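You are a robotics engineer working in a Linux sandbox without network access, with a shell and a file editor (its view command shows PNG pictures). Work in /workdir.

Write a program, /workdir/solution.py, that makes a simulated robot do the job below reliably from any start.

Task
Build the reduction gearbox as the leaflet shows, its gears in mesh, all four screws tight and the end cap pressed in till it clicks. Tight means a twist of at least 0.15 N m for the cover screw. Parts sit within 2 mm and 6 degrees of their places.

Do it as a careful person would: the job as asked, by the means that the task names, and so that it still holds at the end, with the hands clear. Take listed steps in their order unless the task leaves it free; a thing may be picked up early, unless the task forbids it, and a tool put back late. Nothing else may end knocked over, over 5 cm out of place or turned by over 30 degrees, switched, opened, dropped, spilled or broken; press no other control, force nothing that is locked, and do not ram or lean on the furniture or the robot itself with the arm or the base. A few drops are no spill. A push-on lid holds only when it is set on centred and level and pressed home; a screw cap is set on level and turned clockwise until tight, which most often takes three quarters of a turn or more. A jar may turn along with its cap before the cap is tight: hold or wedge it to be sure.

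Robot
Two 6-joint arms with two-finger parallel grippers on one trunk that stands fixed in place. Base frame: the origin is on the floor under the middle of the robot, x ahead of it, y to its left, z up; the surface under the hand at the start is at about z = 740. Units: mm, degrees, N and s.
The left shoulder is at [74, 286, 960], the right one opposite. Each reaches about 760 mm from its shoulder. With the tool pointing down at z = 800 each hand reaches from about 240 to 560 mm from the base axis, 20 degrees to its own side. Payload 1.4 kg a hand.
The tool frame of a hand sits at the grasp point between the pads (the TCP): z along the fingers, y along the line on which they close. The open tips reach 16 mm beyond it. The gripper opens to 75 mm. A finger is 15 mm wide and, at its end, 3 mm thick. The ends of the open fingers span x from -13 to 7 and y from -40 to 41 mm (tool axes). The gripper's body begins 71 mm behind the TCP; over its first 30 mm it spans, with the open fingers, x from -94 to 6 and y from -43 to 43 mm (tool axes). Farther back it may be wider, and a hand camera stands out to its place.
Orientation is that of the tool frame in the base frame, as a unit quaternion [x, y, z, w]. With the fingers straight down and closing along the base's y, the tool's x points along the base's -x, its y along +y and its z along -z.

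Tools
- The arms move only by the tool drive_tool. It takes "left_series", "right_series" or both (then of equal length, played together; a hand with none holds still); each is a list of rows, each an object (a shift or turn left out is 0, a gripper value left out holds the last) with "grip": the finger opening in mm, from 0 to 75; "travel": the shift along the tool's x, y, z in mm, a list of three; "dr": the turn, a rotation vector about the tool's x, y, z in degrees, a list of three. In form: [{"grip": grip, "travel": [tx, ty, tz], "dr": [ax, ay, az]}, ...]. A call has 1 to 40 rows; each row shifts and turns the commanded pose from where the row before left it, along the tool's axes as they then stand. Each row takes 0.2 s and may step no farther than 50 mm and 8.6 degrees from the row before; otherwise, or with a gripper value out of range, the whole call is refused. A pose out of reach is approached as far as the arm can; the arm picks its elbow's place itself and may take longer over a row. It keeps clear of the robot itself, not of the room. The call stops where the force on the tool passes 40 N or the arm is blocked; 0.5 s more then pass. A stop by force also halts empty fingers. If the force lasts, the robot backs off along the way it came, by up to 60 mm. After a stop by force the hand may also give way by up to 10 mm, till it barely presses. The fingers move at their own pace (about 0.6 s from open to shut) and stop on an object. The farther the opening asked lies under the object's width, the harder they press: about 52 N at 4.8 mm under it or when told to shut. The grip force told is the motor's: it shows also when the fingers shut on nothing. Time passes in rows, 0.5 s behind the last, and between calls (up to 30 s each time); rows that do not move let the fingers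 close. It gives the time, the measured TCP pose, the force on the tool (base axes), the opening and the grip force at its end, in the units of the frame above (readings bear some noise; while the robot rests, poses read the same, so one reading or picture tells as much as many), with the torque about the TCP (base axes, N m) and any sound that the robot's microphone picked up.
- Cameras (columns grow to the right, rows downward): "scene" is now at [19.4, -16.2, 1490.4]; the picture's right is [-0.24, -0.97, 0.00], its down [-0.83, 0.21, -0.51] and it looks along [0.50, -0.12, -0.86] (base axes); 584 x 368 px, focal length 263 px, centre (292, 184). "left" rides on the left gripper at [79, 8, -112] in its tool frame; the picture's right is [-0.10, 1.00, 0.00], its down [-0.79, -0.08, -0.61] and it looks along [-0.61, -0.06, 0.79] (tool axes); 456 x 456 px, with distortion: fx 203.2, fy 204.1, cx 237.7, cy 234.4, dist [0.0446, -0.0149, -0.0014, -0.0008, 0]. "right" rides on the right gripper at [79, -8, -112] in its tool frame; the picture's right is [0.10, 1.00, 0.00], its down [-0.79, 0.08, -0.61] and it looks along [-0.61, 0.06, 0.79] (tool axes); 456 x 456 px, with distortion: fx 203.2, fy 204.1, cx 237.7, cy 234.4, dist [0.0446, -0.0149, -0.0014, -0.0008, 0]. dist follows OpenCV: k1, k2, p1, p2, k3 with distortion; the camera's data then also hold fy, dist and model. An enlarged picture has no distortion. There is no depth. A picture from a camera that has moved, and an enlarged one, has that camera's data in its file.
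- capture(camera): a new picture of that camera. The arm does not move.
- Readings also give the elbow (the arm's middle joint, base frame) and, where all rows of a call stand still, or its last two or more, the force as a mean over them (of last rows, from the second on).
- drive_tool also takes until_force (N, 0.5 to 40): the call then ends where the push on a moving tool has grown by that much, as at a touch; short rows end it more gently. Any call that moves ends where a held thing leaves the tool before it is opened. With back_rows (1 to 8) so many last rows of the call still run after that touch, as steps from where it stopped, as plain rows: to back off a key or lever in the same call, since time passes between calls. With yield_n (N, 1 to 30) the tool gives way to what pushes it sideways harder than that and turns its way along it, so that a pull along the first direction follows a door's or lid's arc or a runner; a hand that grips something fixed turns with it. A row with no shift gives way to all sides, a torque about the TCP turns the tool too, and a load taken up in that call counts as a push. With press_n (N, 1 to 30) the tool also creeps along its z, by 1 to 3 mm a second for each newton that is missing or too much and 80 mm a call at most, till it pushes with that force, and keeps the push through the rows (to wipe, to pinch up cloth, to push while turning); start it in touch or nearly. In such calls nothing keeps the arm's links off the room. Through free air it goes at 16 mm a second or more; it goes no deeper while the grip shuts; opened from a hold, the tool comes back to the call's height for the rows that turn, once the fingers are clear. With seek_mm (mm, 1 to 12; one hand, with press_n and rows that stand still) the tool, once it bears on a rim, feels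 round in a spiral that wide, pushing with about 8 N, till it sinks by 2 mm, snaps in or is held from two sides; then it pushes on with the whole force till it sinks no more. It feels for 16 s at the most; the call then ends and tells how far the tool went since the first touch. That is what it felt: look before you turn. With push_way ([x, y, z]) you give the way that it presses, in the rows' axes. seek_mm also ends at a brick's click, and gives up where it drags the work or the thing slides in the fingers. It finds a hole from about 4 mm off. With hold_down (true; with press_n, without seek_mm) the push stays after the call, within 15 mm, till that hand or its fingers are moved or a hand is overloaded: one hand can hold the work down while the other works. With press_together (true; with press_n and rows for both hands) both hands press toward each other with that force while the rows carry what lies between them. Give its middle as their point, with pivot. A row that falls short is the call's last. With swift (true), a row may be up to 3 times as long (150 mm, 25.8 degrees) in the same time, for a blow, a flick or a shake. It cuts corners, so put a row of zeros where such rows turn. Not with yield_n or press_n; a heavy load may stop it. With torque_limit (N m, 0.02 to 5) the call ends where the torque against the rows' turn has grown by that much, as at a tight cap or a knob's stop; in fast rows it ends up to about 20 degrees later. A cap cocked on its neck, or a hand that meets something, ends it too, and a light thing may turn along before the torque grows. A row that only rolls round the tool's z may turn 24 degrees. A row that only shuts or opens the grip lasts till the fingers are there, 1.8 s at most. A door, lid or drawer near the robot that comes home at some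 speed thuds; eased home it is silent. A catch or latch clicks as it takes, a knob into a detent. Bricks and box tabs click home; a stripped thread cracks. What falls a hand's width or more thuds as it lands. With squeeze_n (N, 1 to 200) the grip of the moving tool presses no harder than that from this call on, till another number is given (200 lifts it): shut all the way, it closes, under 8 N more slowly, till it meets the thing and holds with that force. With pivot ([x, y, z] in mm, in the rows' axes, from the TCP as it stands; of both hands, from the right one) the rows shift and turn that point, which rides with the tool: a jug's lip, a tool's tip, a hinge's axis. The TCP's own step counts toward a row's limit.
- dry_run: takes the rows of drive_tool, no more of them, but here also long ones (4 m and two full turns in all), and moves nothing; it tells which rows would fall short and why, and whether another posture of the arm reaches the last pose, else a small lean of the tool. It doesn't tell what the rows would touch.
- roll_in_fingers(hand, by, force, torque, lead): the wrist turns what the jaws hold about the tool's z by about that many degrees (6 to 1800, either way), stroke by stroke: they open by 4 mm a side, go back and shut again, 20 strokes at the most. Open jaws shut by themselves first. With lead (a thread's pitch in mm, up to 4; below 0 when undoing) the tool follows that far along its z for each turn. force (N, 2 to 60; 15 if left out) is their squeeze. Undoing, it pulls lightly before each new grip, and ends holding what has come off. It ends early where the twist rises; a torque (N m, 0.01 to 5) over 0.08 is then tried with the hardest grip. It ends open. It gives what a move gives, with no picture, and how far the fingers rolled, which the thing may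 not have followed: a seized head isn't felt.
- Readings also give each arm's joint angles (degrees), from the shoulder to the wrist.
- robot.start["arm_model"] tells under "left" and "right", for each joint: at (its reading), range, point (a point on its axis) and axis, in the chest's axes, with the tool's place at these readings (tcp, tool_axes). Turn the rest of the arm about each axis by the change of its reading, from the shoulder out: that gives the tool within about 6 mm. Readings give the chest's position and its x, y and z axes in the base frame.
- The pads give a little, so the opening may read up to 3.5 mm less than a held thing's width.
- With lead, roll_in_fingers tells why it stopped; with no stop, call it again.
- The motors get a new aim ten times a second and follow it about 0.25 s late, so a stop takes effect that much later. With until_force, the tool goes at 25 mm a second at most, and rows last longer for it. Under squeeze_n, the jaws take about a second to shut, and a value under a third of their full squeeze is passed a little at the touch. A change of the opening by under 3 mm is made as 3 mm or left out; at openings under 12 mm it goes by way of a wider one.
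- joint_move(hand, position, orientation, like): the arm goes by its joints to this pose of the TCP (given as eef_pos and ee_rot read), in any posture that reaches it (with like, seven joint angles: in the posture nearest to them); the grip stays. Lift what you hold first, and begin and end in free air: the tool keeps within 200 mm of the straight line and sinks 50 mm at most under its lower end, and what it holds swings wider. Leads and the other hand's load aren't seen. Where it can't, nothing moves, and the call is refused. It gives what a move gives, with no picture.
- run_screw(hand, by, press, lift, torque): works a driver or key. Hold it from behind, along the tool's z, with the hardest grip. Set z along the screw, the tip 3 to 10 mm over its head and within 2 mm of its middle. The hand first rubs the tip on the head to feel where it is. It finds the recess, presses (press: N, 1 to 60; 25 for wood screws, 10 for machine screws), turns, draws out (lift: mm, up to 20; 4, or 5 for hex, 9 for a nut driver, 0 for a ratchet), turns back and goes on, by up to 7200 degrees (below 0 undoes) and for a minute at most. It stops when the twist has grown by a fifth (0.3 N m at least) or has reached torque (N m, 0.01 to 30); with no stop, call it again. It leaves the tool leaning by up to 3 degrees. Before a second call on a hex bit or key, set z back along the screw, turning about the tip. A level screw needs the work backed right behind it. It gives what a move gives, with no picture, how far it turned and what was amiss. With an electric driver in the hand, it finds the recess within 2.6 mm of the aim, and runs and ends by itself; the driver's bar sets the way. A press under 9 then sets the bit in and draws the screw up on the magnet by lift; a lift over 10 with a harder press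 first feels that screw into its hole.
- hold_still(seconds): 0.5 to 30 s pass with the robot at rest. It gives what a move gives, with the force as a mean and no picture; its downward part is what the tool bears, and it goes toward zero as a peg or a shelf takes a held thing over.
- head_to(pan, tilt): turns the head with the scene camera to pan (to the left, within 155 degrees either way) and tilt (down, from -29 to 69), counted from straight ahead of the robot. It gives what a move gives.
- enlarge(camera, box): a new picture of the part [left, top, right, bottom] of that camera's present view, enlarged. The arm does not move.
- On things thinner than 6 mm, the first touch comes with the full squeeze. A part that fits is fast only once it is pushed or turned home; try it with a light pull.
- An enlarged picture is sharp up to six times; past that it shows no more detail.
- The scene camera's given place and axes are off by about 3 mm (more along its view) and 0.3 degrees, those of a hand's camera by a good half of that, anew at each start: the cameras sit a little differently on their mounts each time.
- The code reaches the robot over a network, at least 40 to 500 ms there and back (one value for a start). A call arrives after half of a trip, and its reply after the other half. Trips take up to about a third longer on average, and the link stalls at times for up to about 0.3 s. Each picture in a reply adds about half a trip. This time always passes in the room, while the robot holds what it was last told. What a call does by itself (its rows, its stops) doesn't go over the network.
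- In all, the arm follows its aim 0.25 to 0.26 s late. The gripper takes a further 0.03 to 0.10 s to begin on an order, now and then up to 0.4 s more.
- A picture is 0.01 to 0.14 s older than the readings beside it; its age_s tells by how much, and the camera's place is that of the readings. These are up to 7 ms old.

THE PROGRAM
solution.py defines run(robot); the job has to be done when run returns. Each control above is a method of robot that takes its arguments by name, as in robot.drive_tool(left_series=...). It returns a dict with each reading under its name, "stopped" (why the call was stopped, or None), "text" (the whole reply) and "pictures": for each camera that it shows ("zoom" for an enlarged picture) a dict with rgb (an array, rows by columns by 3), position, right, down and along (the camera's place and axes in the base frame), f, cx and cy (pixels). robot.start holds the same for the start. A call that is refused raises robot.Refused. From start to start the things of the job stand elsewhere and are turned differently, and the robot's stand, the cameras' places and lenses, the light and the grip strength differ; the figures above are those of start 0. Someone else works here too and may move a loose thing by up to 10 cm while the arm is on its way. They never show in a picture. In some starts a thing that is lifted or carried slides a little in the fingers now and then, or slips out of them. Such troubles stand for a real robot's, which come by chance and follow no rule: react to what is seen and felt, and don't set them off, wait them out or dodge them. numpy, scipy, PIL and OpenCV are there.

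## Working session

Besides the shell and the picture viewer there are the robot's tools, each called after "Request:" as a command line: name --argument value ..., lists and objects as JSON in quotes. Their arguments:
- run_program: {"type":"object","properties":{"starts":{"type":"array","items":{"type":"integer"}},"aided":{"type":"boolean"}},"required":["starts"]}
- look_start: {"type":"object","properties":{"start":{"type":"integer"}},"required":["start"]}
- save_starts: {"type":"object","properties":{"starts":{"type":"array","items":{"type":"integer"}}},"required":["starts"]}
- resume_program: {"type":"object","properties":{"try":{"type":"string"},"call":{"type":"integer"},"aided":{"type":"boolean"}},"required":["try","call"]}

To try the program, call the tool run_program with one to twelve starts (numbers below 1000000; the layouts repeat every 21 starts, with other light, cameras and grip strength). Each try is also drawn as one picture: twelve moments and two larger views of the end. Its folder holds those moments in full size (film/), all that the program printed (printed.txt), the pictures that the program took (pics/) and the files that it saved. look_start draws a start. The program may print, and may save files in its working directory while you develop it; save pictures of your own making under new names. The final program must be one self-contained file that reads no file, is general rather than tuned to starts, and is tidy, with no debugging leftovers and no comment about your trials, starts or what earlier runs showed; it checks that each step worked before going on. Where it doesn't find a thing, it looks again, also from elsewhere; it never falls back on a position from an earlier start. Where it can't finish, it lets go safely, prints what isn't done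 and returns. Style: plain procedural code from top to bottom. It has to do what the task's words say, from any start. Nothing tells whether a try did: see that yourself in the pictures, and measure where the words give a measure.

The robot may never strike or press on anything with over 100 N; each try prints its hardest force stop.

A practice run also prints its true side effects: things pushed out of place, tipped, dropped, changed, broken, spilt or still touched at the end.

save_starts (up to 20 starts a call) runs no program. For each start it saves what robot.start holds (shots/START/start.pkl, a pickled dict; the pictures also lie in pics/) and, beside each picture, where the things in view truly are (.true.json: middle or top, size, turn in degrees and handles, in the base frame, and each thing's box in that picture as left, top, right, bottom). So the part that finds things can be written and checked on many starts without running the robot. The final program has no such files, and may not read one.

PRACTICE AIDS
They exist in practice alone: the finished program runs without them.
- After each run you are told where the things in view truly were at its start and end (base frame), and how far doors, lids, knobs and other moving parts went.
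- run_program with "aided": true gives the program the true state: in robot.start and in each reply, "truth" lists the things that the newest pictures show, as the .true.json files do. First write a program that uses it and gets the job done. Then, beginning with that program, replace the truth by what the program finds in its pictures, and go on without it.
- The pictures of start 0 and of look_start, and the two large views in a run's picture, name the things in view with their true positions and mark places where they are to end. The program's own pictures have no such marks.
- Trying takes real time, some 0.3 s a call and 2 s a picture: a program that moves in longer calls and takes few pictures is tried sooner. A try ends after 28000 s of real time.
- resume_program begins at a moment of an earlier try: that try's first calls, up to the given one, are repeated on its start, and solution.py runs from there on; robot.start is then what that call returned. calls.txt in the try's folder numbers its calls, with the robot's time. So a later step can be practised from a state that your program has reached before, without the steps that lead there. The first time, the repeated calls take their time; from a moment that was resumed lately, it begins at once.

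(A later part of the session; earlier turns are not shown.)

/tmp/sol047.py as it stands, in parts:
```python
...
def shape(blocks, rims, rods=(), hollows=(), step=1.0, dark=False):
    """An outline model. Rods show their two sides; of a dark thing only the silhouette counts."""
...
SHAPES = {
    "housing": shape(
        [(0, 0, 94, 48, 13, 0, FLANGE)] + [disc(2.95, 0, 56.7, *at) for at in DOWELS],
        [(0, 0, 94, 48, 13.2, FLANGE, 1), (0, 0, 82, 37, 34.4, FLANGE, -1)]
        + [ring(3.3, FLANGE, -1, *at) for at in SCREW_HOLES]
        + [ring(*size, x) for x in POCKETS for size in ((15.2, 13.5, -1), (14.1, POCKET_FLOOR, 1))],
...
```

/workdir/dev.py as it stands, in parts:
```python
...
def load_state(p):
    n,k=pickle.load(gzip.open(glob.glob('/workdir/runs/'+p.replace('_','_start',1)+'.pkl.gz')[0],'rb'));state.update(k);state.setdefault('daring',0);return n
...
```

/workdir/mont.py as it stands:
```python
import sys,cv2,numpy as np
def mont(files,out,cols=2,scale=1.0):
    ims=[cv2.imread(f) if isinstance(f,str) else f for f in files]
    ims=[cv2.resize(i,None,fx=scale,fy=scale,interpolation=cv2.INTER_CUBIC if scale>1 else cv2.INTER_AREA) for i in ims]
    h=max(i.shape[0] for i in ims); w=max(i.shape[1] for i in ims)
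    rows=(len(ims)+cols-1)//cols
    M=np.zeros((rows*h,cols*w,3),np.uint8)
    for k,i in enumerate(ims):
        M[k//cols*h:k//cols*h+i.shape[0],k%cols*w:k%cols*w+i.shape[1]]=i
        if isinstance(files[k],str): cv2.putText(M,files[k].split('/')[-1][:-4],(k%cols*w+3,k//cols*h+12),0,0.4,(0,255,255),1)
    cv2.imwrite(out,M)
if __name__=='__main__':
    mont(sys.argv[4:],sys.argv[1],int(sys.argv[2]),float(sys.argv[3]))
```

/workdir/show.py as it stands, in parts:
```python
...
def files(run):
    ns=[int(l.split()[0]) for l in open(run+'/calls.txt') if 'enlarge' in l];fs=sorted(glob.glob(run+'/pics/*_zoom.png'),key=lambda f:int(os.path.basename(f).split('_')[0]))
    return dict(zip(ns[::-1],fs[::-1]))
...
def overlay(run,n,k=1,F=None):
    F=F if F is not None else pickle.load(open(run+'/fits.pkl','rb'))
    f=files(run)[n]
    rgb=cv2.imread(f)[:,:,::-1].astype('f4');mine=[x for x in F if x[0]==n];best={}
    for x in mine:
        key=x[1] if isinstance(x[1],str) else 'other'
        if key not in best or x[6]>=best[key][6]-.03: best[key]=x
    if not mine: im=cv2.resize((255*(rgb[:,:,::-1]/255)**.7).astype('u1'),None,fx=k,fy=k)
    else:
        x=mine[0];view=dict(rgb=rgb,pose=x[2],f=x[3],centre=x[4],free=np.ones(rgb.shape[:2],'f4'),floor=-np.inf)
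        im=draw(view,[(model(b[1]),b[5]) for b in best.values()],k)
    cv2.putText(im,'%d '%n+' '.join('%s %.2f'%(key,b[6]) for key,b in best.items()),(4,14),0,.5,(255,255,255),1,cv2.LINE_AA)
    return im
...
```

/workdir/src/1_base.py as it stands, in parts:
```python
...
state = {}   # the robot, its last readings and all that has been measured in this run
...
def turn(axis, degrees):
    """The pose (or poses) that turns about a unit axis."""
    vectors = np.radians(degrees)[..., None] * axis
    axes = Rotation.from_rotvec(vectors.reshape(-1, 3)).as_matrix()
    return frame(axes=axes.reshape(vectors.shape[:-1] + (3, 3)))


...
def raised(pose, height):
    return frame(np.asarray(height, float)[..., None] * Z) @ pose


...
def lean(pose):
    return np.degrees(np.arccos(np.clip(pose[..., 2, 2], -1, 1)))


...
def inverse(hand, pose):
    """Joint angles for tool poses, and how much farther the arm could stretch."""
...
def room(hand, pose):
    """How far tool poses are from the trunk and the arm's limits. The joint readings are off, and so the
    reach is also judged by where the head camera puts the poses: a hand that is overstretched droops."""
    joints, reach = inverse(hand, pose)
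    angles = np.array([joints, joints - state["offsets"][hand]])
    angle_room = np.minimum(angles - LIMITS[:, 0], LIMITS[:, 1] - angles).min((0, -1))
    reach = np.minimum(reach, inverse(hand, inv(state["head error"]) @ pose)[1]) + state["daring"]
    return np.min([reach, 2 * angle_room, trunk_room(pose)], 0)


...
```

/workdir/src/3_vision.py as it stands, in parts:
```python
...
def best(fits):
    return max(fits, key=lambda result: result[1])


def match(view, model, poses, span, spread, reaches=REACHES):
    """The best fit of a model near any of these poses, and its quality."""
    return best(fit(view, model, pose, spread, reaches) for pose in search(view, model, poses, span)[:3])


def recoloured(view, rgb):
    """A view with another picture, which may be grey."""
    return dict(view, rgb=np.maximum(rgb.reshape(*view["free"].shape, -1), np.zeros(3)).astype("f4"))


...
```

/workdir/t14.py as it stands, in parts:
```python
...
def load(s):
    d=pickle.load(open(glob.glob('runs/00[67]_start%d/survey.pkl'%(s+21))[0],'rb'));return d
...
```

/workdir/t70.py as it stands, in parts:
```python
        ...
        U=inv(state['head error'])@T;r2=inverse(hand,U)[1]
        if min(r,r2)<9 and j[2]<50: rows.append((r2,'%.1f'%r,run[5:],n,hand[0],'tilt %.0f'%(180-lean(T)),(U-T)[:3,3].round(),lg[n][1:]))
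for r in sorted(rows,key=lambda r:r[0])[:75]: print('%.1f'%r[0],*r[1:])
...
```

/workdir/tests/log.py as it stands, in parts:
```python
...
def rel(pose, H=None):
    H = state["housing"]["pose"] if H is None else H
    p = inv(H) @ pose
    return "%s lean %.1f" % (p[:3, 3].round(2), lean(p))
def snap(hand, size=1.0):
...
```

```bash
cd /workdir && L(){ awk -F'[][ ]' -v a=$2 -v b=$3 '$2>=a && $2<=b' runs/052_start$1/log.txt | cut -c1-200 | sed -E "s/ < \[.*//; s/ +/ /g"; }; L 179 874 960; echo ==== 171; L 171 555 604
```

```text
[874 1552s] look r screw q 0.45 [ 4.1 -0.6 3.5 -7.5 0.7 1.5]
[876 1553s] look r screw q 0.31 None
[878 1555s] look r screw q 0.31 None
[879 1557s] TROUBLE the screw isn't where it was
[886 1562s] SURVEY 10s yaw 74.3 hou[401 -75] cap[ 595 -268]
[886 1562s] SCAN gearbox screw
[888 1580s] look r gearbox q 0.93 [-0.8 -1.6 1. -0.6 -0.2 0.2]
[889 1580s] look r screw q 0.15 None
[890 1580s] look r screw q 0.26 None
[890 1580s] TROUBLE the screw isn't seen in its seat
[891 1580s] look r gearbox q 0.93 [ 0.1 -0.2 1.4 -0.5 -0.1 -0. ]
[892 1580s] look r screw q 0.56 None
[892 1580s] scanned []
[892 1580s] SCAN screw
[896 1594s] scanned [array([ 438., -260., 764.])]
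[896 1594s] plan screw [ 438. -260. 764.] lean 180 left cost inf final w 13 gap 6 tilts -0 0 0.4s
[896 1594s] SNATCH [ 428. -267. 743.] cost 5.00 right 15 [ 20. 0. 15. 0. 180. 0.] [ 426. -261.]
[896 1594s] RAKE plan [ 428. -267. 743.] cost inf
[896 1594s] PICK screw right
[898 1602s] look r screw q 0.30 None
[900 1604s] look r screw q 0.33 None
[901 1607s] TROUBLE the screw isn't where it was
[908 1612s] SURVEY 10s yaw 74.3 hou[401 -75] cap[ 595 -268]
[908 1612s] SCAN gearbox screw
[910 1629s] look r gearbox q 0.92 [-0.2 -1.4 0.9 -0.5 -0.3 0.2]
[911 1629s] look r screw q 0.35 None
[912 1629s] look r screw q 0.22 None
[912 1629s] TROUBLE the screw isn't seen in its seat
[913 1629s] look r gearbox q 0.92 [ 0.2 -0.3 1.1 -0.4 -0.3 0. ]
[914 1629s] look r screw q 0.56 None
[914 1629s] scanned []
[914 1629s] SCAN screw
[918 1644s] scanned [array([ 438., -261., 764.])]
[918 1644s] plan screw [ 438. -261. 764.] lean 180 left cost inf final w 13 gap 6 tilts -0 0 0.4s
[918 1644s] SNATCH [ 435. -272. 743.] cost 5.04 right 24.000000000000004 [ 12. 0. 15. 127. 127. -0.] [ 438. -273.]
[918 1644s] RAKE plan [ 435. -272. 743.] cost inf
[918 1644s] PICK screw right
[920 1651s] look r screw q 0.36 None
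[922 1653s] look r screw q 0.34 None
[923 1655s] TROUBLE the screw isn't where it was
[930 1660s] SURVEY 11s yaw 74.3 hou[401 -75] cap[ 595 -268] scr[ 440 -261]L79
[930 1660s] plan screw [ 430. -255. 743.] lean 79 right cost 4.11 stage [359. 88. 744.] lean 79 w 13 gap 6 tilts 14 14 1.8s
[930 1660s] PICK screw right
[932 1678s] look r screw q 0.40 [ -0.8 -6.1 -0.8 -13.9 1.4 3. ]
[932 1678s] REPLAN
[932 1678s] plan screw [ 429. -257. 743.] lean 80 right cost 4.55 stage [359. 88. 744.] lean 80 w 13 gap 6 tilts 26 26 1.8s
[932 1678s] PICK screw right
[934 1683s] look r screw q 0.59 [-9.6 -1.3 -5.8 -4.2 0.1 -0. ]
[936 1685s] look r screw q 0.61 [-0.7 -1. -0.1 -6.4 4.2 1.2]
[938 1687s] look r screw q 0.51 [-1.9 -1.8 -1.2 0.3 0.1 -0. ]
[940 1688s] look r screw q 0.54 [ 0.3 -0.1 0.7 -0.4 0.8 0. ]
[942 1690s] picked 11.6 54.8 [-0.2 0. -0.9 0.3 0.1 -0. ]
[942 1690s] SET DOWN [359. 88. 744.] lean 80
[944 1695s] look r screw q 0.62 [ 1.6 -1.2 1.5 -3.4 0.2 0. ]
[946 1698s] let go 11.6
[948 1700s] plan screw [359. 88. 744.] lean 80 left cost 1.83 final w 13 gap 6 tilts -38 42 0.4s
[948 1700s] PICK screw left
[951 1714s] look l screw q 0.83 [ 6. 1.2 13.5 12.2 -1.5 -3.1]
[951 1714s] REPLAN
[951 1714s] plan screw [365. 101. 743.] lean 78 left cost 1.68 final w 13 gap 6 tilts -36 42 0.4s
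[951 1714s] PICK screw left
[953 1717s] look l screw q 0.88 [ 2.5 0.2 -1.7 0.5 -0.3 -1.7]
[955 1719s] look l screw q 0.76 [ 0. -0.3 -0.1 -0.2 0. 0. ]
[957 1722s] picked 11.8 55.0 [ 1.6 -0. -0.3 -0.1 0.2 -0.2]
[959 1727s] look l screw q 0.77 [-1. 0.2 -0.4 0.6 0.8 -0. ]
[960 1727s] look l gearbox q 0.92 [ 1.2 -0.6 0.1 -0. -0. 0.3]
==== 171
[555 915s] stroke [-2.3 0.1 -2.6] z 820.3 11.9 0.05
[557 918s] look l screw q 0.74 [-2.5 -1. -0.1 0. 0. -0. ]
[560 922s] stroke [-2.8 -1. 1. ] z 819.6 10.1 0.07
[562 925s] look l screw q 0.80 [-0. 0.3 -0.2 0. 0.1 0. ]
[565 928s] STOP stopped in row 2 (left hand): the held thing left the tool; the commanded pose is now the 
[565 928s] stroke [-8.1 5.3 9.6] z 819.0 0.0 -0.06
[567 930s] look l screw q 0.80 [ 1.3 1.8 -0.1 0. 0. 0. ]
[570 934s] stroke [-0.7 -0.9 0.9] z 818.9 10.1 0.05
[572 937s] look l screw q 0.83 [-1.4 -1.8 -0.2 -0. 0.1 0. ]
[574 940s] stroke [-2.9 -1.4 1. ] z 818.2 10.1 0.05
[576 943s] look l screw q 0.88 [ 0.8 0.1 -0. 0. 0. 0. ]
[579 947s] stroke [-1.9 -0.8 -0.4] z 817.7 11.7 0.08
[581 950s] look l screw q 0.81 [-0. 0.3 -0. -0. -0. 0. ]
[582 952s] stroke [-1.1 -0.8 -0.2] z 817.2 11.7 0.05
[584 955s] look l screw q 0.88 [-0. -0.2 0. -0. 0. 0. ]
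[585 958s] stroke [-2.3 -0.9 0.2] z 816.7 10.3 0.07
[587 960s] look l screw q 0.77 [0.7 0.5 0.2 0. 0. 0. ]
[590 966s] STOP stopped in row 8 (left hand): the held thing left the tool; the commanded pose is now the 
[590 966s] stroke [-0.8 -0.4 4.6] z 816.4 0.0 -0.03
[592 968s] look l screw q 0.82 [-1.3 -0.9 -0.2 0. 0. -0. ]
[595 972s] STOP stopped in row 4 (left hand): the torque grew by the amount asked; the commanded pose is n
[595 972s] stroke [-7.3 3.1 4.9] z 816.2 10.3 -0.36
[597 973s] look l screw q 0.76 [ 0.2 0.4 -0.2 -0. 0.1 0. ]
[599 976s] STOP stopped in row 7 (left hand): the torque grew by the amount asked; the commanded pose is n
[599 976s] stroke [-8.1 3.9 4.8] z 816.1 10.1 -0.02
[602 980s] look l gearbox q 0.82 [-0.4 -0.9 0.4 -0.6 0. -0. ]
[603 980s] look l screw q 0.92 [ 0.7 -0.5 -0.2 -0.6 -1.2 0. ]
[603 980s] INSPECT screw [ 79.23 -35.37 40.71] lean 1.3
[603 980s] ==== STEP 14 screw
[603 980s] plan screw [ 397. -499. 744.] lean 78 right cost 1.81 final w 13 gap 6 tilts -36 42 0.5s
[603 980s] PICK screw right
```

```bash
cd /workdir && python show.py 052_176 841 842 052_179 425 426 634 636 651 655 657 874 898 934 c4 k0.7
```

```text
(no output)
```

View /workdir/v/a.png

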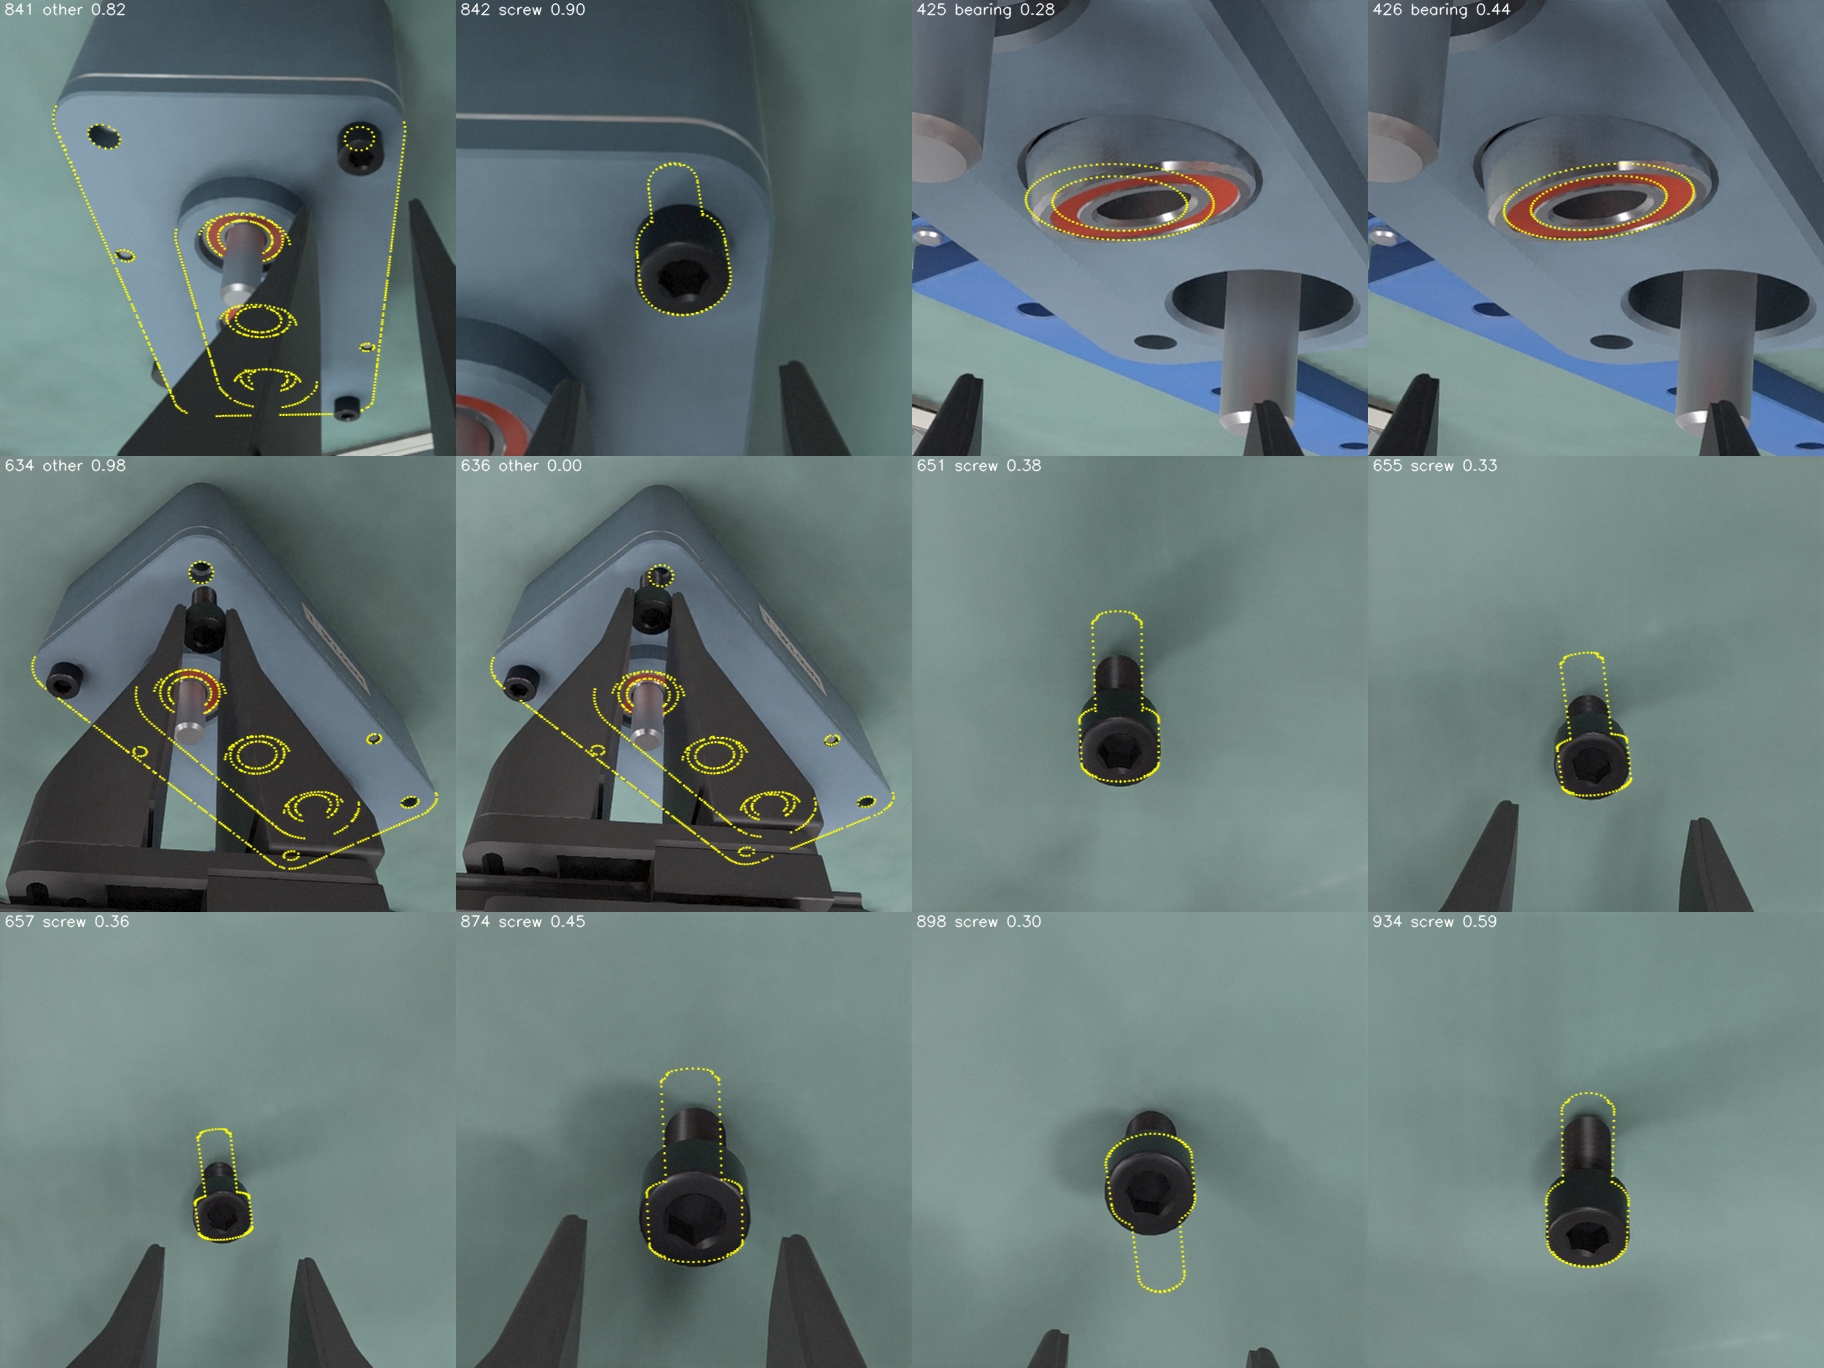

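```bash
cd /workdir && L(){ awk -F'[][ ]' -v a=$2 -v b=$3 '$2>=a && $2<=b' runs/052_start$1/log.txt | cut -c1-200 | sed -E "s/ < \[.*//; s/ +/ /g"; }; L 169 470 492; L 169 255 275; echo ==== 173; L 173 512 585 | grep -v "look . gearbox"; python show.py 052_169 470 474 476 052_173 523 527 529 543 547 549 052_169 262 c5 k0.6
```

```text
[470 1001s] look l bearing q 0.99 [-0.1 -0.5 -0.1 -0. -0.1 0. ]
[471 1004s] strain [-0. -0. -2. 0. 0. 0.] at [709.6 395.8 762.3] aim-here [ 0.9 0. -2.4] -0.1 F [-9.2, 0.4, 2.4] open 0.0
[471 1004s] strain [-0. -0. -2. 0. 0. 0.] at [709.6 395.8 762.3] aim-here [-57.1 -15.5 -2.4] -0.1 F [-9.2, 0.4, 2.4] open 0.0
[474 1012s] look l bearing q 0.23 None
[476 1015s] look l bearing q 0.28 None
[477 1018s] TROUBLE the bearing isn't where it was
[484 1024s] SURVEY 10s yaw -23.4 hou[419 96] bea[660 388] cap[535 -54] scr[ 345 -225] scr[ 287 -217]L76 scr[ 345 -181] scr[313 -59]L77
[484 1024s] plan bearing [660. 388. 740.] lean 0 left cost 1.89 final w 28 gap 6 tilts 35 35 0.2s
[484 1024s] PICK bearing left
[486 1045s] look l bearing q 1.00 [ 1.3 1.9 -0.8 0.2 0.2 -0. ]
[488 1047s] look l bearing q 0.97 [-0.1 0.4 0.1 0.1 0.1 -0. ]
[490 1051s] picked 26.4 52.9 [ 1.1 0. 1.5 -0.2 0.1 0. ]
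[492 1055s] look l bearing q 0.97 [ 0.5 0.2 -0. -0.5 -0.4 0. ]
[255 508s] look r cover q 0.88 [-3.1 4. -3.1 0.9 0.8 0.1]
[257 510s] look r cover q 0.94 [ 0.5 0.8 0. -0.1 -0.1 -0. ]
[259 514s] picked 41.6 53.1 [-1. -0. 1.1 0.1 -0. -0. ]
[261 519s] look r cover q 0.94 [ 0.2 -0. 0.9 -0.2 -0.1 -0.1]
[262 519s] look s cover q 0.00 None
[262 519s] TROUBLE the cover isn't seen over the housing
[262 519s] SET DOWN [ 495. -135. 740.] lean 0
[264 526s] look r cover q 0.94 [ 0. -0. -0. 0. 0. 0.]
[266 531s] let go 41.6
[275 540s] SURVEY 10s yaw -23.4 hou[418 95] cov[ 502 -134] bea[514 471] bea[384 455] bea[715 404] cap[535 -54] scr[ 287 -217]L76 scr[ 345 -181] scr[313 -59]L78 scr[ 345 -225]
[275 540s] SLIDE plan cover right 5.1 [ 502. -134.] -> [402. -74.] yaw 165 -> 120 w 42 at [ 1. -0.] tilt 10 [] 7.3s
==== 173
[516 827s] look r bearing q 1.00 [ 1.3 1.8 -2.6 0.4 0.6 0. ]
[516 827s] INSPECT bearing [-0.02 -0.15 54.38] lean 0.7
[516 827s] ==== STEP 10 bearing
[516 827s] plan bearing [787. 255. 740.] lean 0 left cost inf final w 28 gap 6 tilts 0 0 0.3s
[516 827s] RAKE plan [787. 255. 740.] cost 10.29 left [-30. 52. 0.] tilt 55
[516 827s] RAKE bearing
[519 844s] look l bearing q 1.00 [ 2.8 1.6 -2.1 0.4 -0. -0. ]
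[521 846s] look l bearing q 0.98 [-0.1 0. 0.1 0.1 0.1 0. ]
[523 847s] look l bearing q 0.97 [-0.1 -1.1 0.2 0. -0. -0. ]
[524 849s] strain [-0. -0. -2. 0. 0. 0.] at [778.9 254.1 762.5] aim-here [-1. -0.5 -6.5] 0.3 F [-1.0, 0.0, 1.1] open 0.0
[524 849s] strain [-0. -0. -2. 0. 0. 0.] at [778.9 254.1 762.5] aim-here [-31. 51.5 -6.5] 0.3 F [-1.0, 0.0, 1.1] open 0.0
[527 857s] look l bearing q 0.19 None
[529 858s] look l bearing q 0.23 None
[530 860s] TROUBLE the bearing isn't where it was
[537 867s] SURVEY 11s yaw 93.0 hou[491 -10] bea[755 300] cap[ 445 -406] scr[ 475 -369]L77 scr[ 552 -170]L79 scr[ 535 -288]L78 scr[ 474 -320]L78
[537 867s] plan bearing [755. 300. 740.] lean 0 left cost inf final w 28 gap 6 tilts 0 0 0.2s
[537 867s] RAKE plan [755. 300. 740.] cost 9.23 left [-16. 58. 0.] tilt 50
[537 867s] RAKE bearing
[539 886s] look l bearing q 1.00 [ 3. 2.1 -2.1 0.5 0.3 0. ]
[541 888s] look l bearing q 0.84 [ 0.9 -1.7 1.7 0. -0. 0. ]
[543 889s] look l bearing q 0.85 [-0.6 -1.7 -1.7 0. 0.3 0. ]
[544 890s] strain [-0. -0. -2. 0. 0. 0.] at [751.6 297. 764.3] aim-here [-1. 0.7 -5.4] -0.0 F [-2.6, 0.5, 0.3] open 0.0
[544 890s] strain [-0. -0. -2. 0. 0. 0.] at [751.6 297. 764.3] aim-here [-16.5 58.6 -5.4] -0.0 F [-2.6, 0.5, 0.3] open 0.0
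[547 898s] look l bearing q 0.28 None
[549 900s] look l bearing q 0.34 None
[550 902s] TROUBLE the bearing isn't where it was
[557 908s] SURVEY 11s yaw 93.0 hou[491 -10] bea[738 348] cap[ 445 -406] scr[ 475 -369]L77 scr[ 552 -170]L79 scr[ 535 -288]L78 scr[ 474 -320]L78
[557 908s] plan bearing [738. 348. 740.] lean 0 left cost 8.02 stage [478. 424. 740.] lean 0 w 28 gap 6 tilts 49 49 0.7s
[557 908s] RAKE plan [738. 348. 740.] cost 9.23 left [-58. 16. 0.] tilt 50
[557 908s] PICK bearing left
[559 928s] look l bearing q 1.00 [ 2.1 2.8 -2. 0.5 0.4 0. ]
[561 929s] look l bearing q 0.91 [ 0.3 0.3 -0. -0. 0.2 -0. ]
[563 931s] look l bearing q 0.90 [-0.1 0. -0.1 0.1 -0.1 -0. ]
[565 932s] look l bearing q 0.92 [ 0.3 -0.2 0.2 -0.1 0. -0. ]
[567 935s] picked 26.5 58.2 [-0.3 -0. -1. -0. -0.2 0. ]
[567 935s] SET DOWN [478. 424. 740.] lean 0
[569 938s] look l bearing q 1.00 [ 0. -0.1 -0.1 0.1 0. -0. ]
[571 941s] let go 26.5
[573 943s] plan bearing [478. 424. 740.] lean 0 left cost 0.70 final w 28 gap 6 tilts 20 20 0.2s
[573 943s] PICK bearing left
[575 946s] look l bearing q 1.00 [-2.2 0.5 -2.9 0.5 0.5 -0. ]
[577 948s] look l bearing q 0.99 [-0.5 -0.2 -0.2 0.4 0.2 0. ]
[579 949s] look l bearing q 0.99 [ 0.7 -0.3 -0.1 -0. -0. 0. ]
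[581 950s] look l bearing q 0.99 [-0.3 0.2 0.3 0.1 0. 0. ]
[584 954s] picked 26.5 57.9 [ 1.3 -0. -0.5 -0.1 0.4 -0.2]
```

View /workdir/v/a.png

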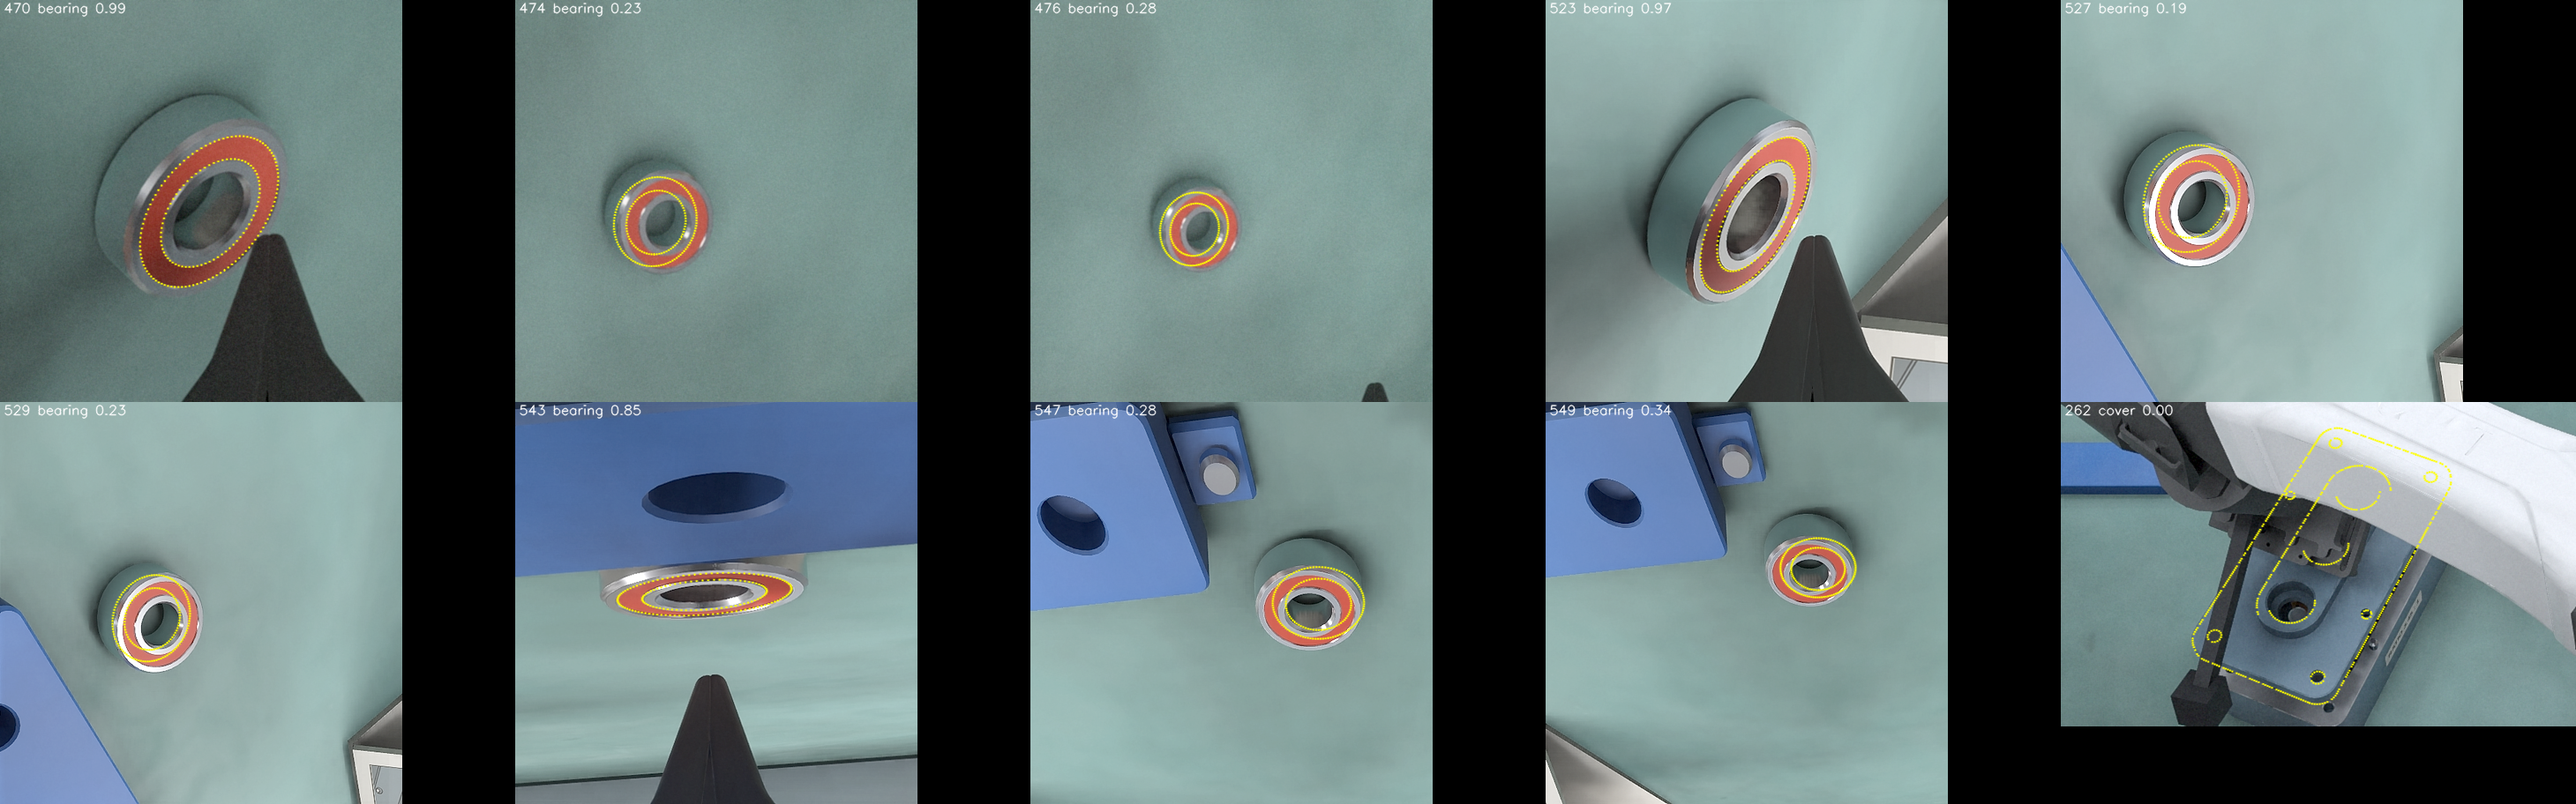

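```bash
cd /workdir && cat > t73.py <<'EOF'
from dev import *
from show import files
for run,step,ns in (('052_169',10,(466,470,474,476,486)),('052_173',10,(519,523,527,529,539,547,549,559))):
    load_state(run+'/step%d'%step);R='runs/'+run.replace('_','_start');F=pickle.load(open(R+'/fits.pkl','rb'))
    for n in ns:
        mine=[x for x in F if x[0]==n];x=max(mine,key=lambda x:x[6])
        rgb=cv2.GaussianBlur(cv2.imread(files(R)[n])[:,:,::-1].astype('f4'),(0,0),.7)
        view=dict(rgb=rgb,pose=x[2],f=x[3],centre=x[4],free=np.ones(rgb.shape[:2],'f4'));v=recoloured(view,rgb@[2,-1,-1])
        res=[]
        for w in range(0,360,45):
            for a in (0,10,20):
                for dz in (0,-15,15):
                    g=raised(x[5],dz)@turn(Z,w)@turn(Y,a);res.append(match(v,SHAPES['bearing'],[g],30,(30,30,30,15,15,.01)))
        p,q=best(res);T=x[2]@inv(state['mount']['left']);j,r=inverse('left',T)
        print(run,n,'q %.2f'%q,'lean %.1f'%lean(p),'axis',p[:3,2],'at',p[:3,3].round(),'tool',T[:3,3].round(),'tilt %.0f'%(180-lean(T)),'joints',j.round(),'reach %.1f head %.1f'%(r,inverse('left',inv(state['head error'])@T)[1]))
EOF
python t73.py
```

```text
052_169 466 q 1.00 lean 0.4 axis [-0.   -0.01  1.  ] at [716. 402. 740.] tool [709. 397. 789.] tilt 42 joints [ -4.  69.  52.  17.  93. -66.] reach 28.3 head 18.4
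052_169 470 q 0.99 lean 0.4 axis [-0.   -0.01  1.  ] at [716. 402. 740.] tool [712. 396. 769.] tilt 42 joints [ -4.  73.  49.  16.  93. -66.] reach 23.9 head 14.0
052_169 474 q 1.00 lean 0.5 axis [ 0.   -0.01  1.  ] at [662. 390. 740.] tool [651. 381. 850.] tilt 42 joints [ -3.  48.  78.  12.  94. -66.] reach 78.9 head 69.3
052_169 476 q 1.00 lean 0.2 axis [ 0. -0.  1.] at [662. 390. 740.] tool [651. 381. 850.] tilt 42 joints [ -3.  48.  78.  12.  94. -66.] reach 78.9 head 69.3
052_169 486 q 1.00 lean 0.4 axis [ 0.01 -0.    1.  ] at [661. 390. 739.] tool [657. 387. 804.] tilt 35 joints [-8. 63. 53. 29. 94.  6.] reach 29.6 head 19.6
052_173 519 q 1.00 lean 0.4 axis [-0.   -0.01  1.  ] at [790. 257. 738.] tool [776. 256. 786.] tilt 55 joints [  3.  81.  38.   8.  73. -82.] reach 11.9 head 19.9
052_173 523 q 0.97 lean 0.5 axis [ 0.   -0.01  1.  ] at [789. 256. 738.] tool [779. 254. 764.] tilt 55 joints [  3.  86.  33.   8.  73. -82.] reach 7.4 head 15.4
052_173 527 q 1.00 lean 0.6 axis [-0.   -0.01  1.  ] at [758. 301. 739.] tool [749. 306. 852.] tilt 55 joints [ -2.  63.  58.   6.  69. -85.] reach 38.1 head 46.0
052_173 529 q 1.00 lean 0.7 axis [ 0.   -0.01  1.  ] at [758. 301. 738.] tool [749. 306. 852.] tilt 55 joints [ -2.  63.  58.   6.  69. -85.] reach 38.1 head 46.0
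052_173 539 q 1.00 lean 0.7 axis [ 0.01 -0.01  1.  ] at [758. 302. 738.] tool [746. 303. 786.] tilt 49 joints [-0. 81. 28. 21. 90.  0.] reach 3.9 head 11.9
052_173 547 q 1.00 lean 0.6 axis [ 0.   -0.01  1.  ] at [741. 352. 738.] tool [736. 358. 852.] tilt 50 joints [-6. 72. 32. 26. 86. -3.] reach 6.9 head 14.6
052_173 549 q 1.00 lean 0.6 axis [ 0.   -0.01  1.  ] at [741. 352. 739.] tool [736. 358. 852.] tilt 50 joints [-6. 72. 32. 26. 86. -3.] reach 6.7 head 14.5
052_173 559 q 1.00 lean 0.7 axis [ 0.01 -0.01  1.  ] at [740. 351. 738.] tool [728. 344. 793.] tilt 49 joints [ -2.  74.  41.  18. 100.   9.] reach 14.0 head 22.1
```

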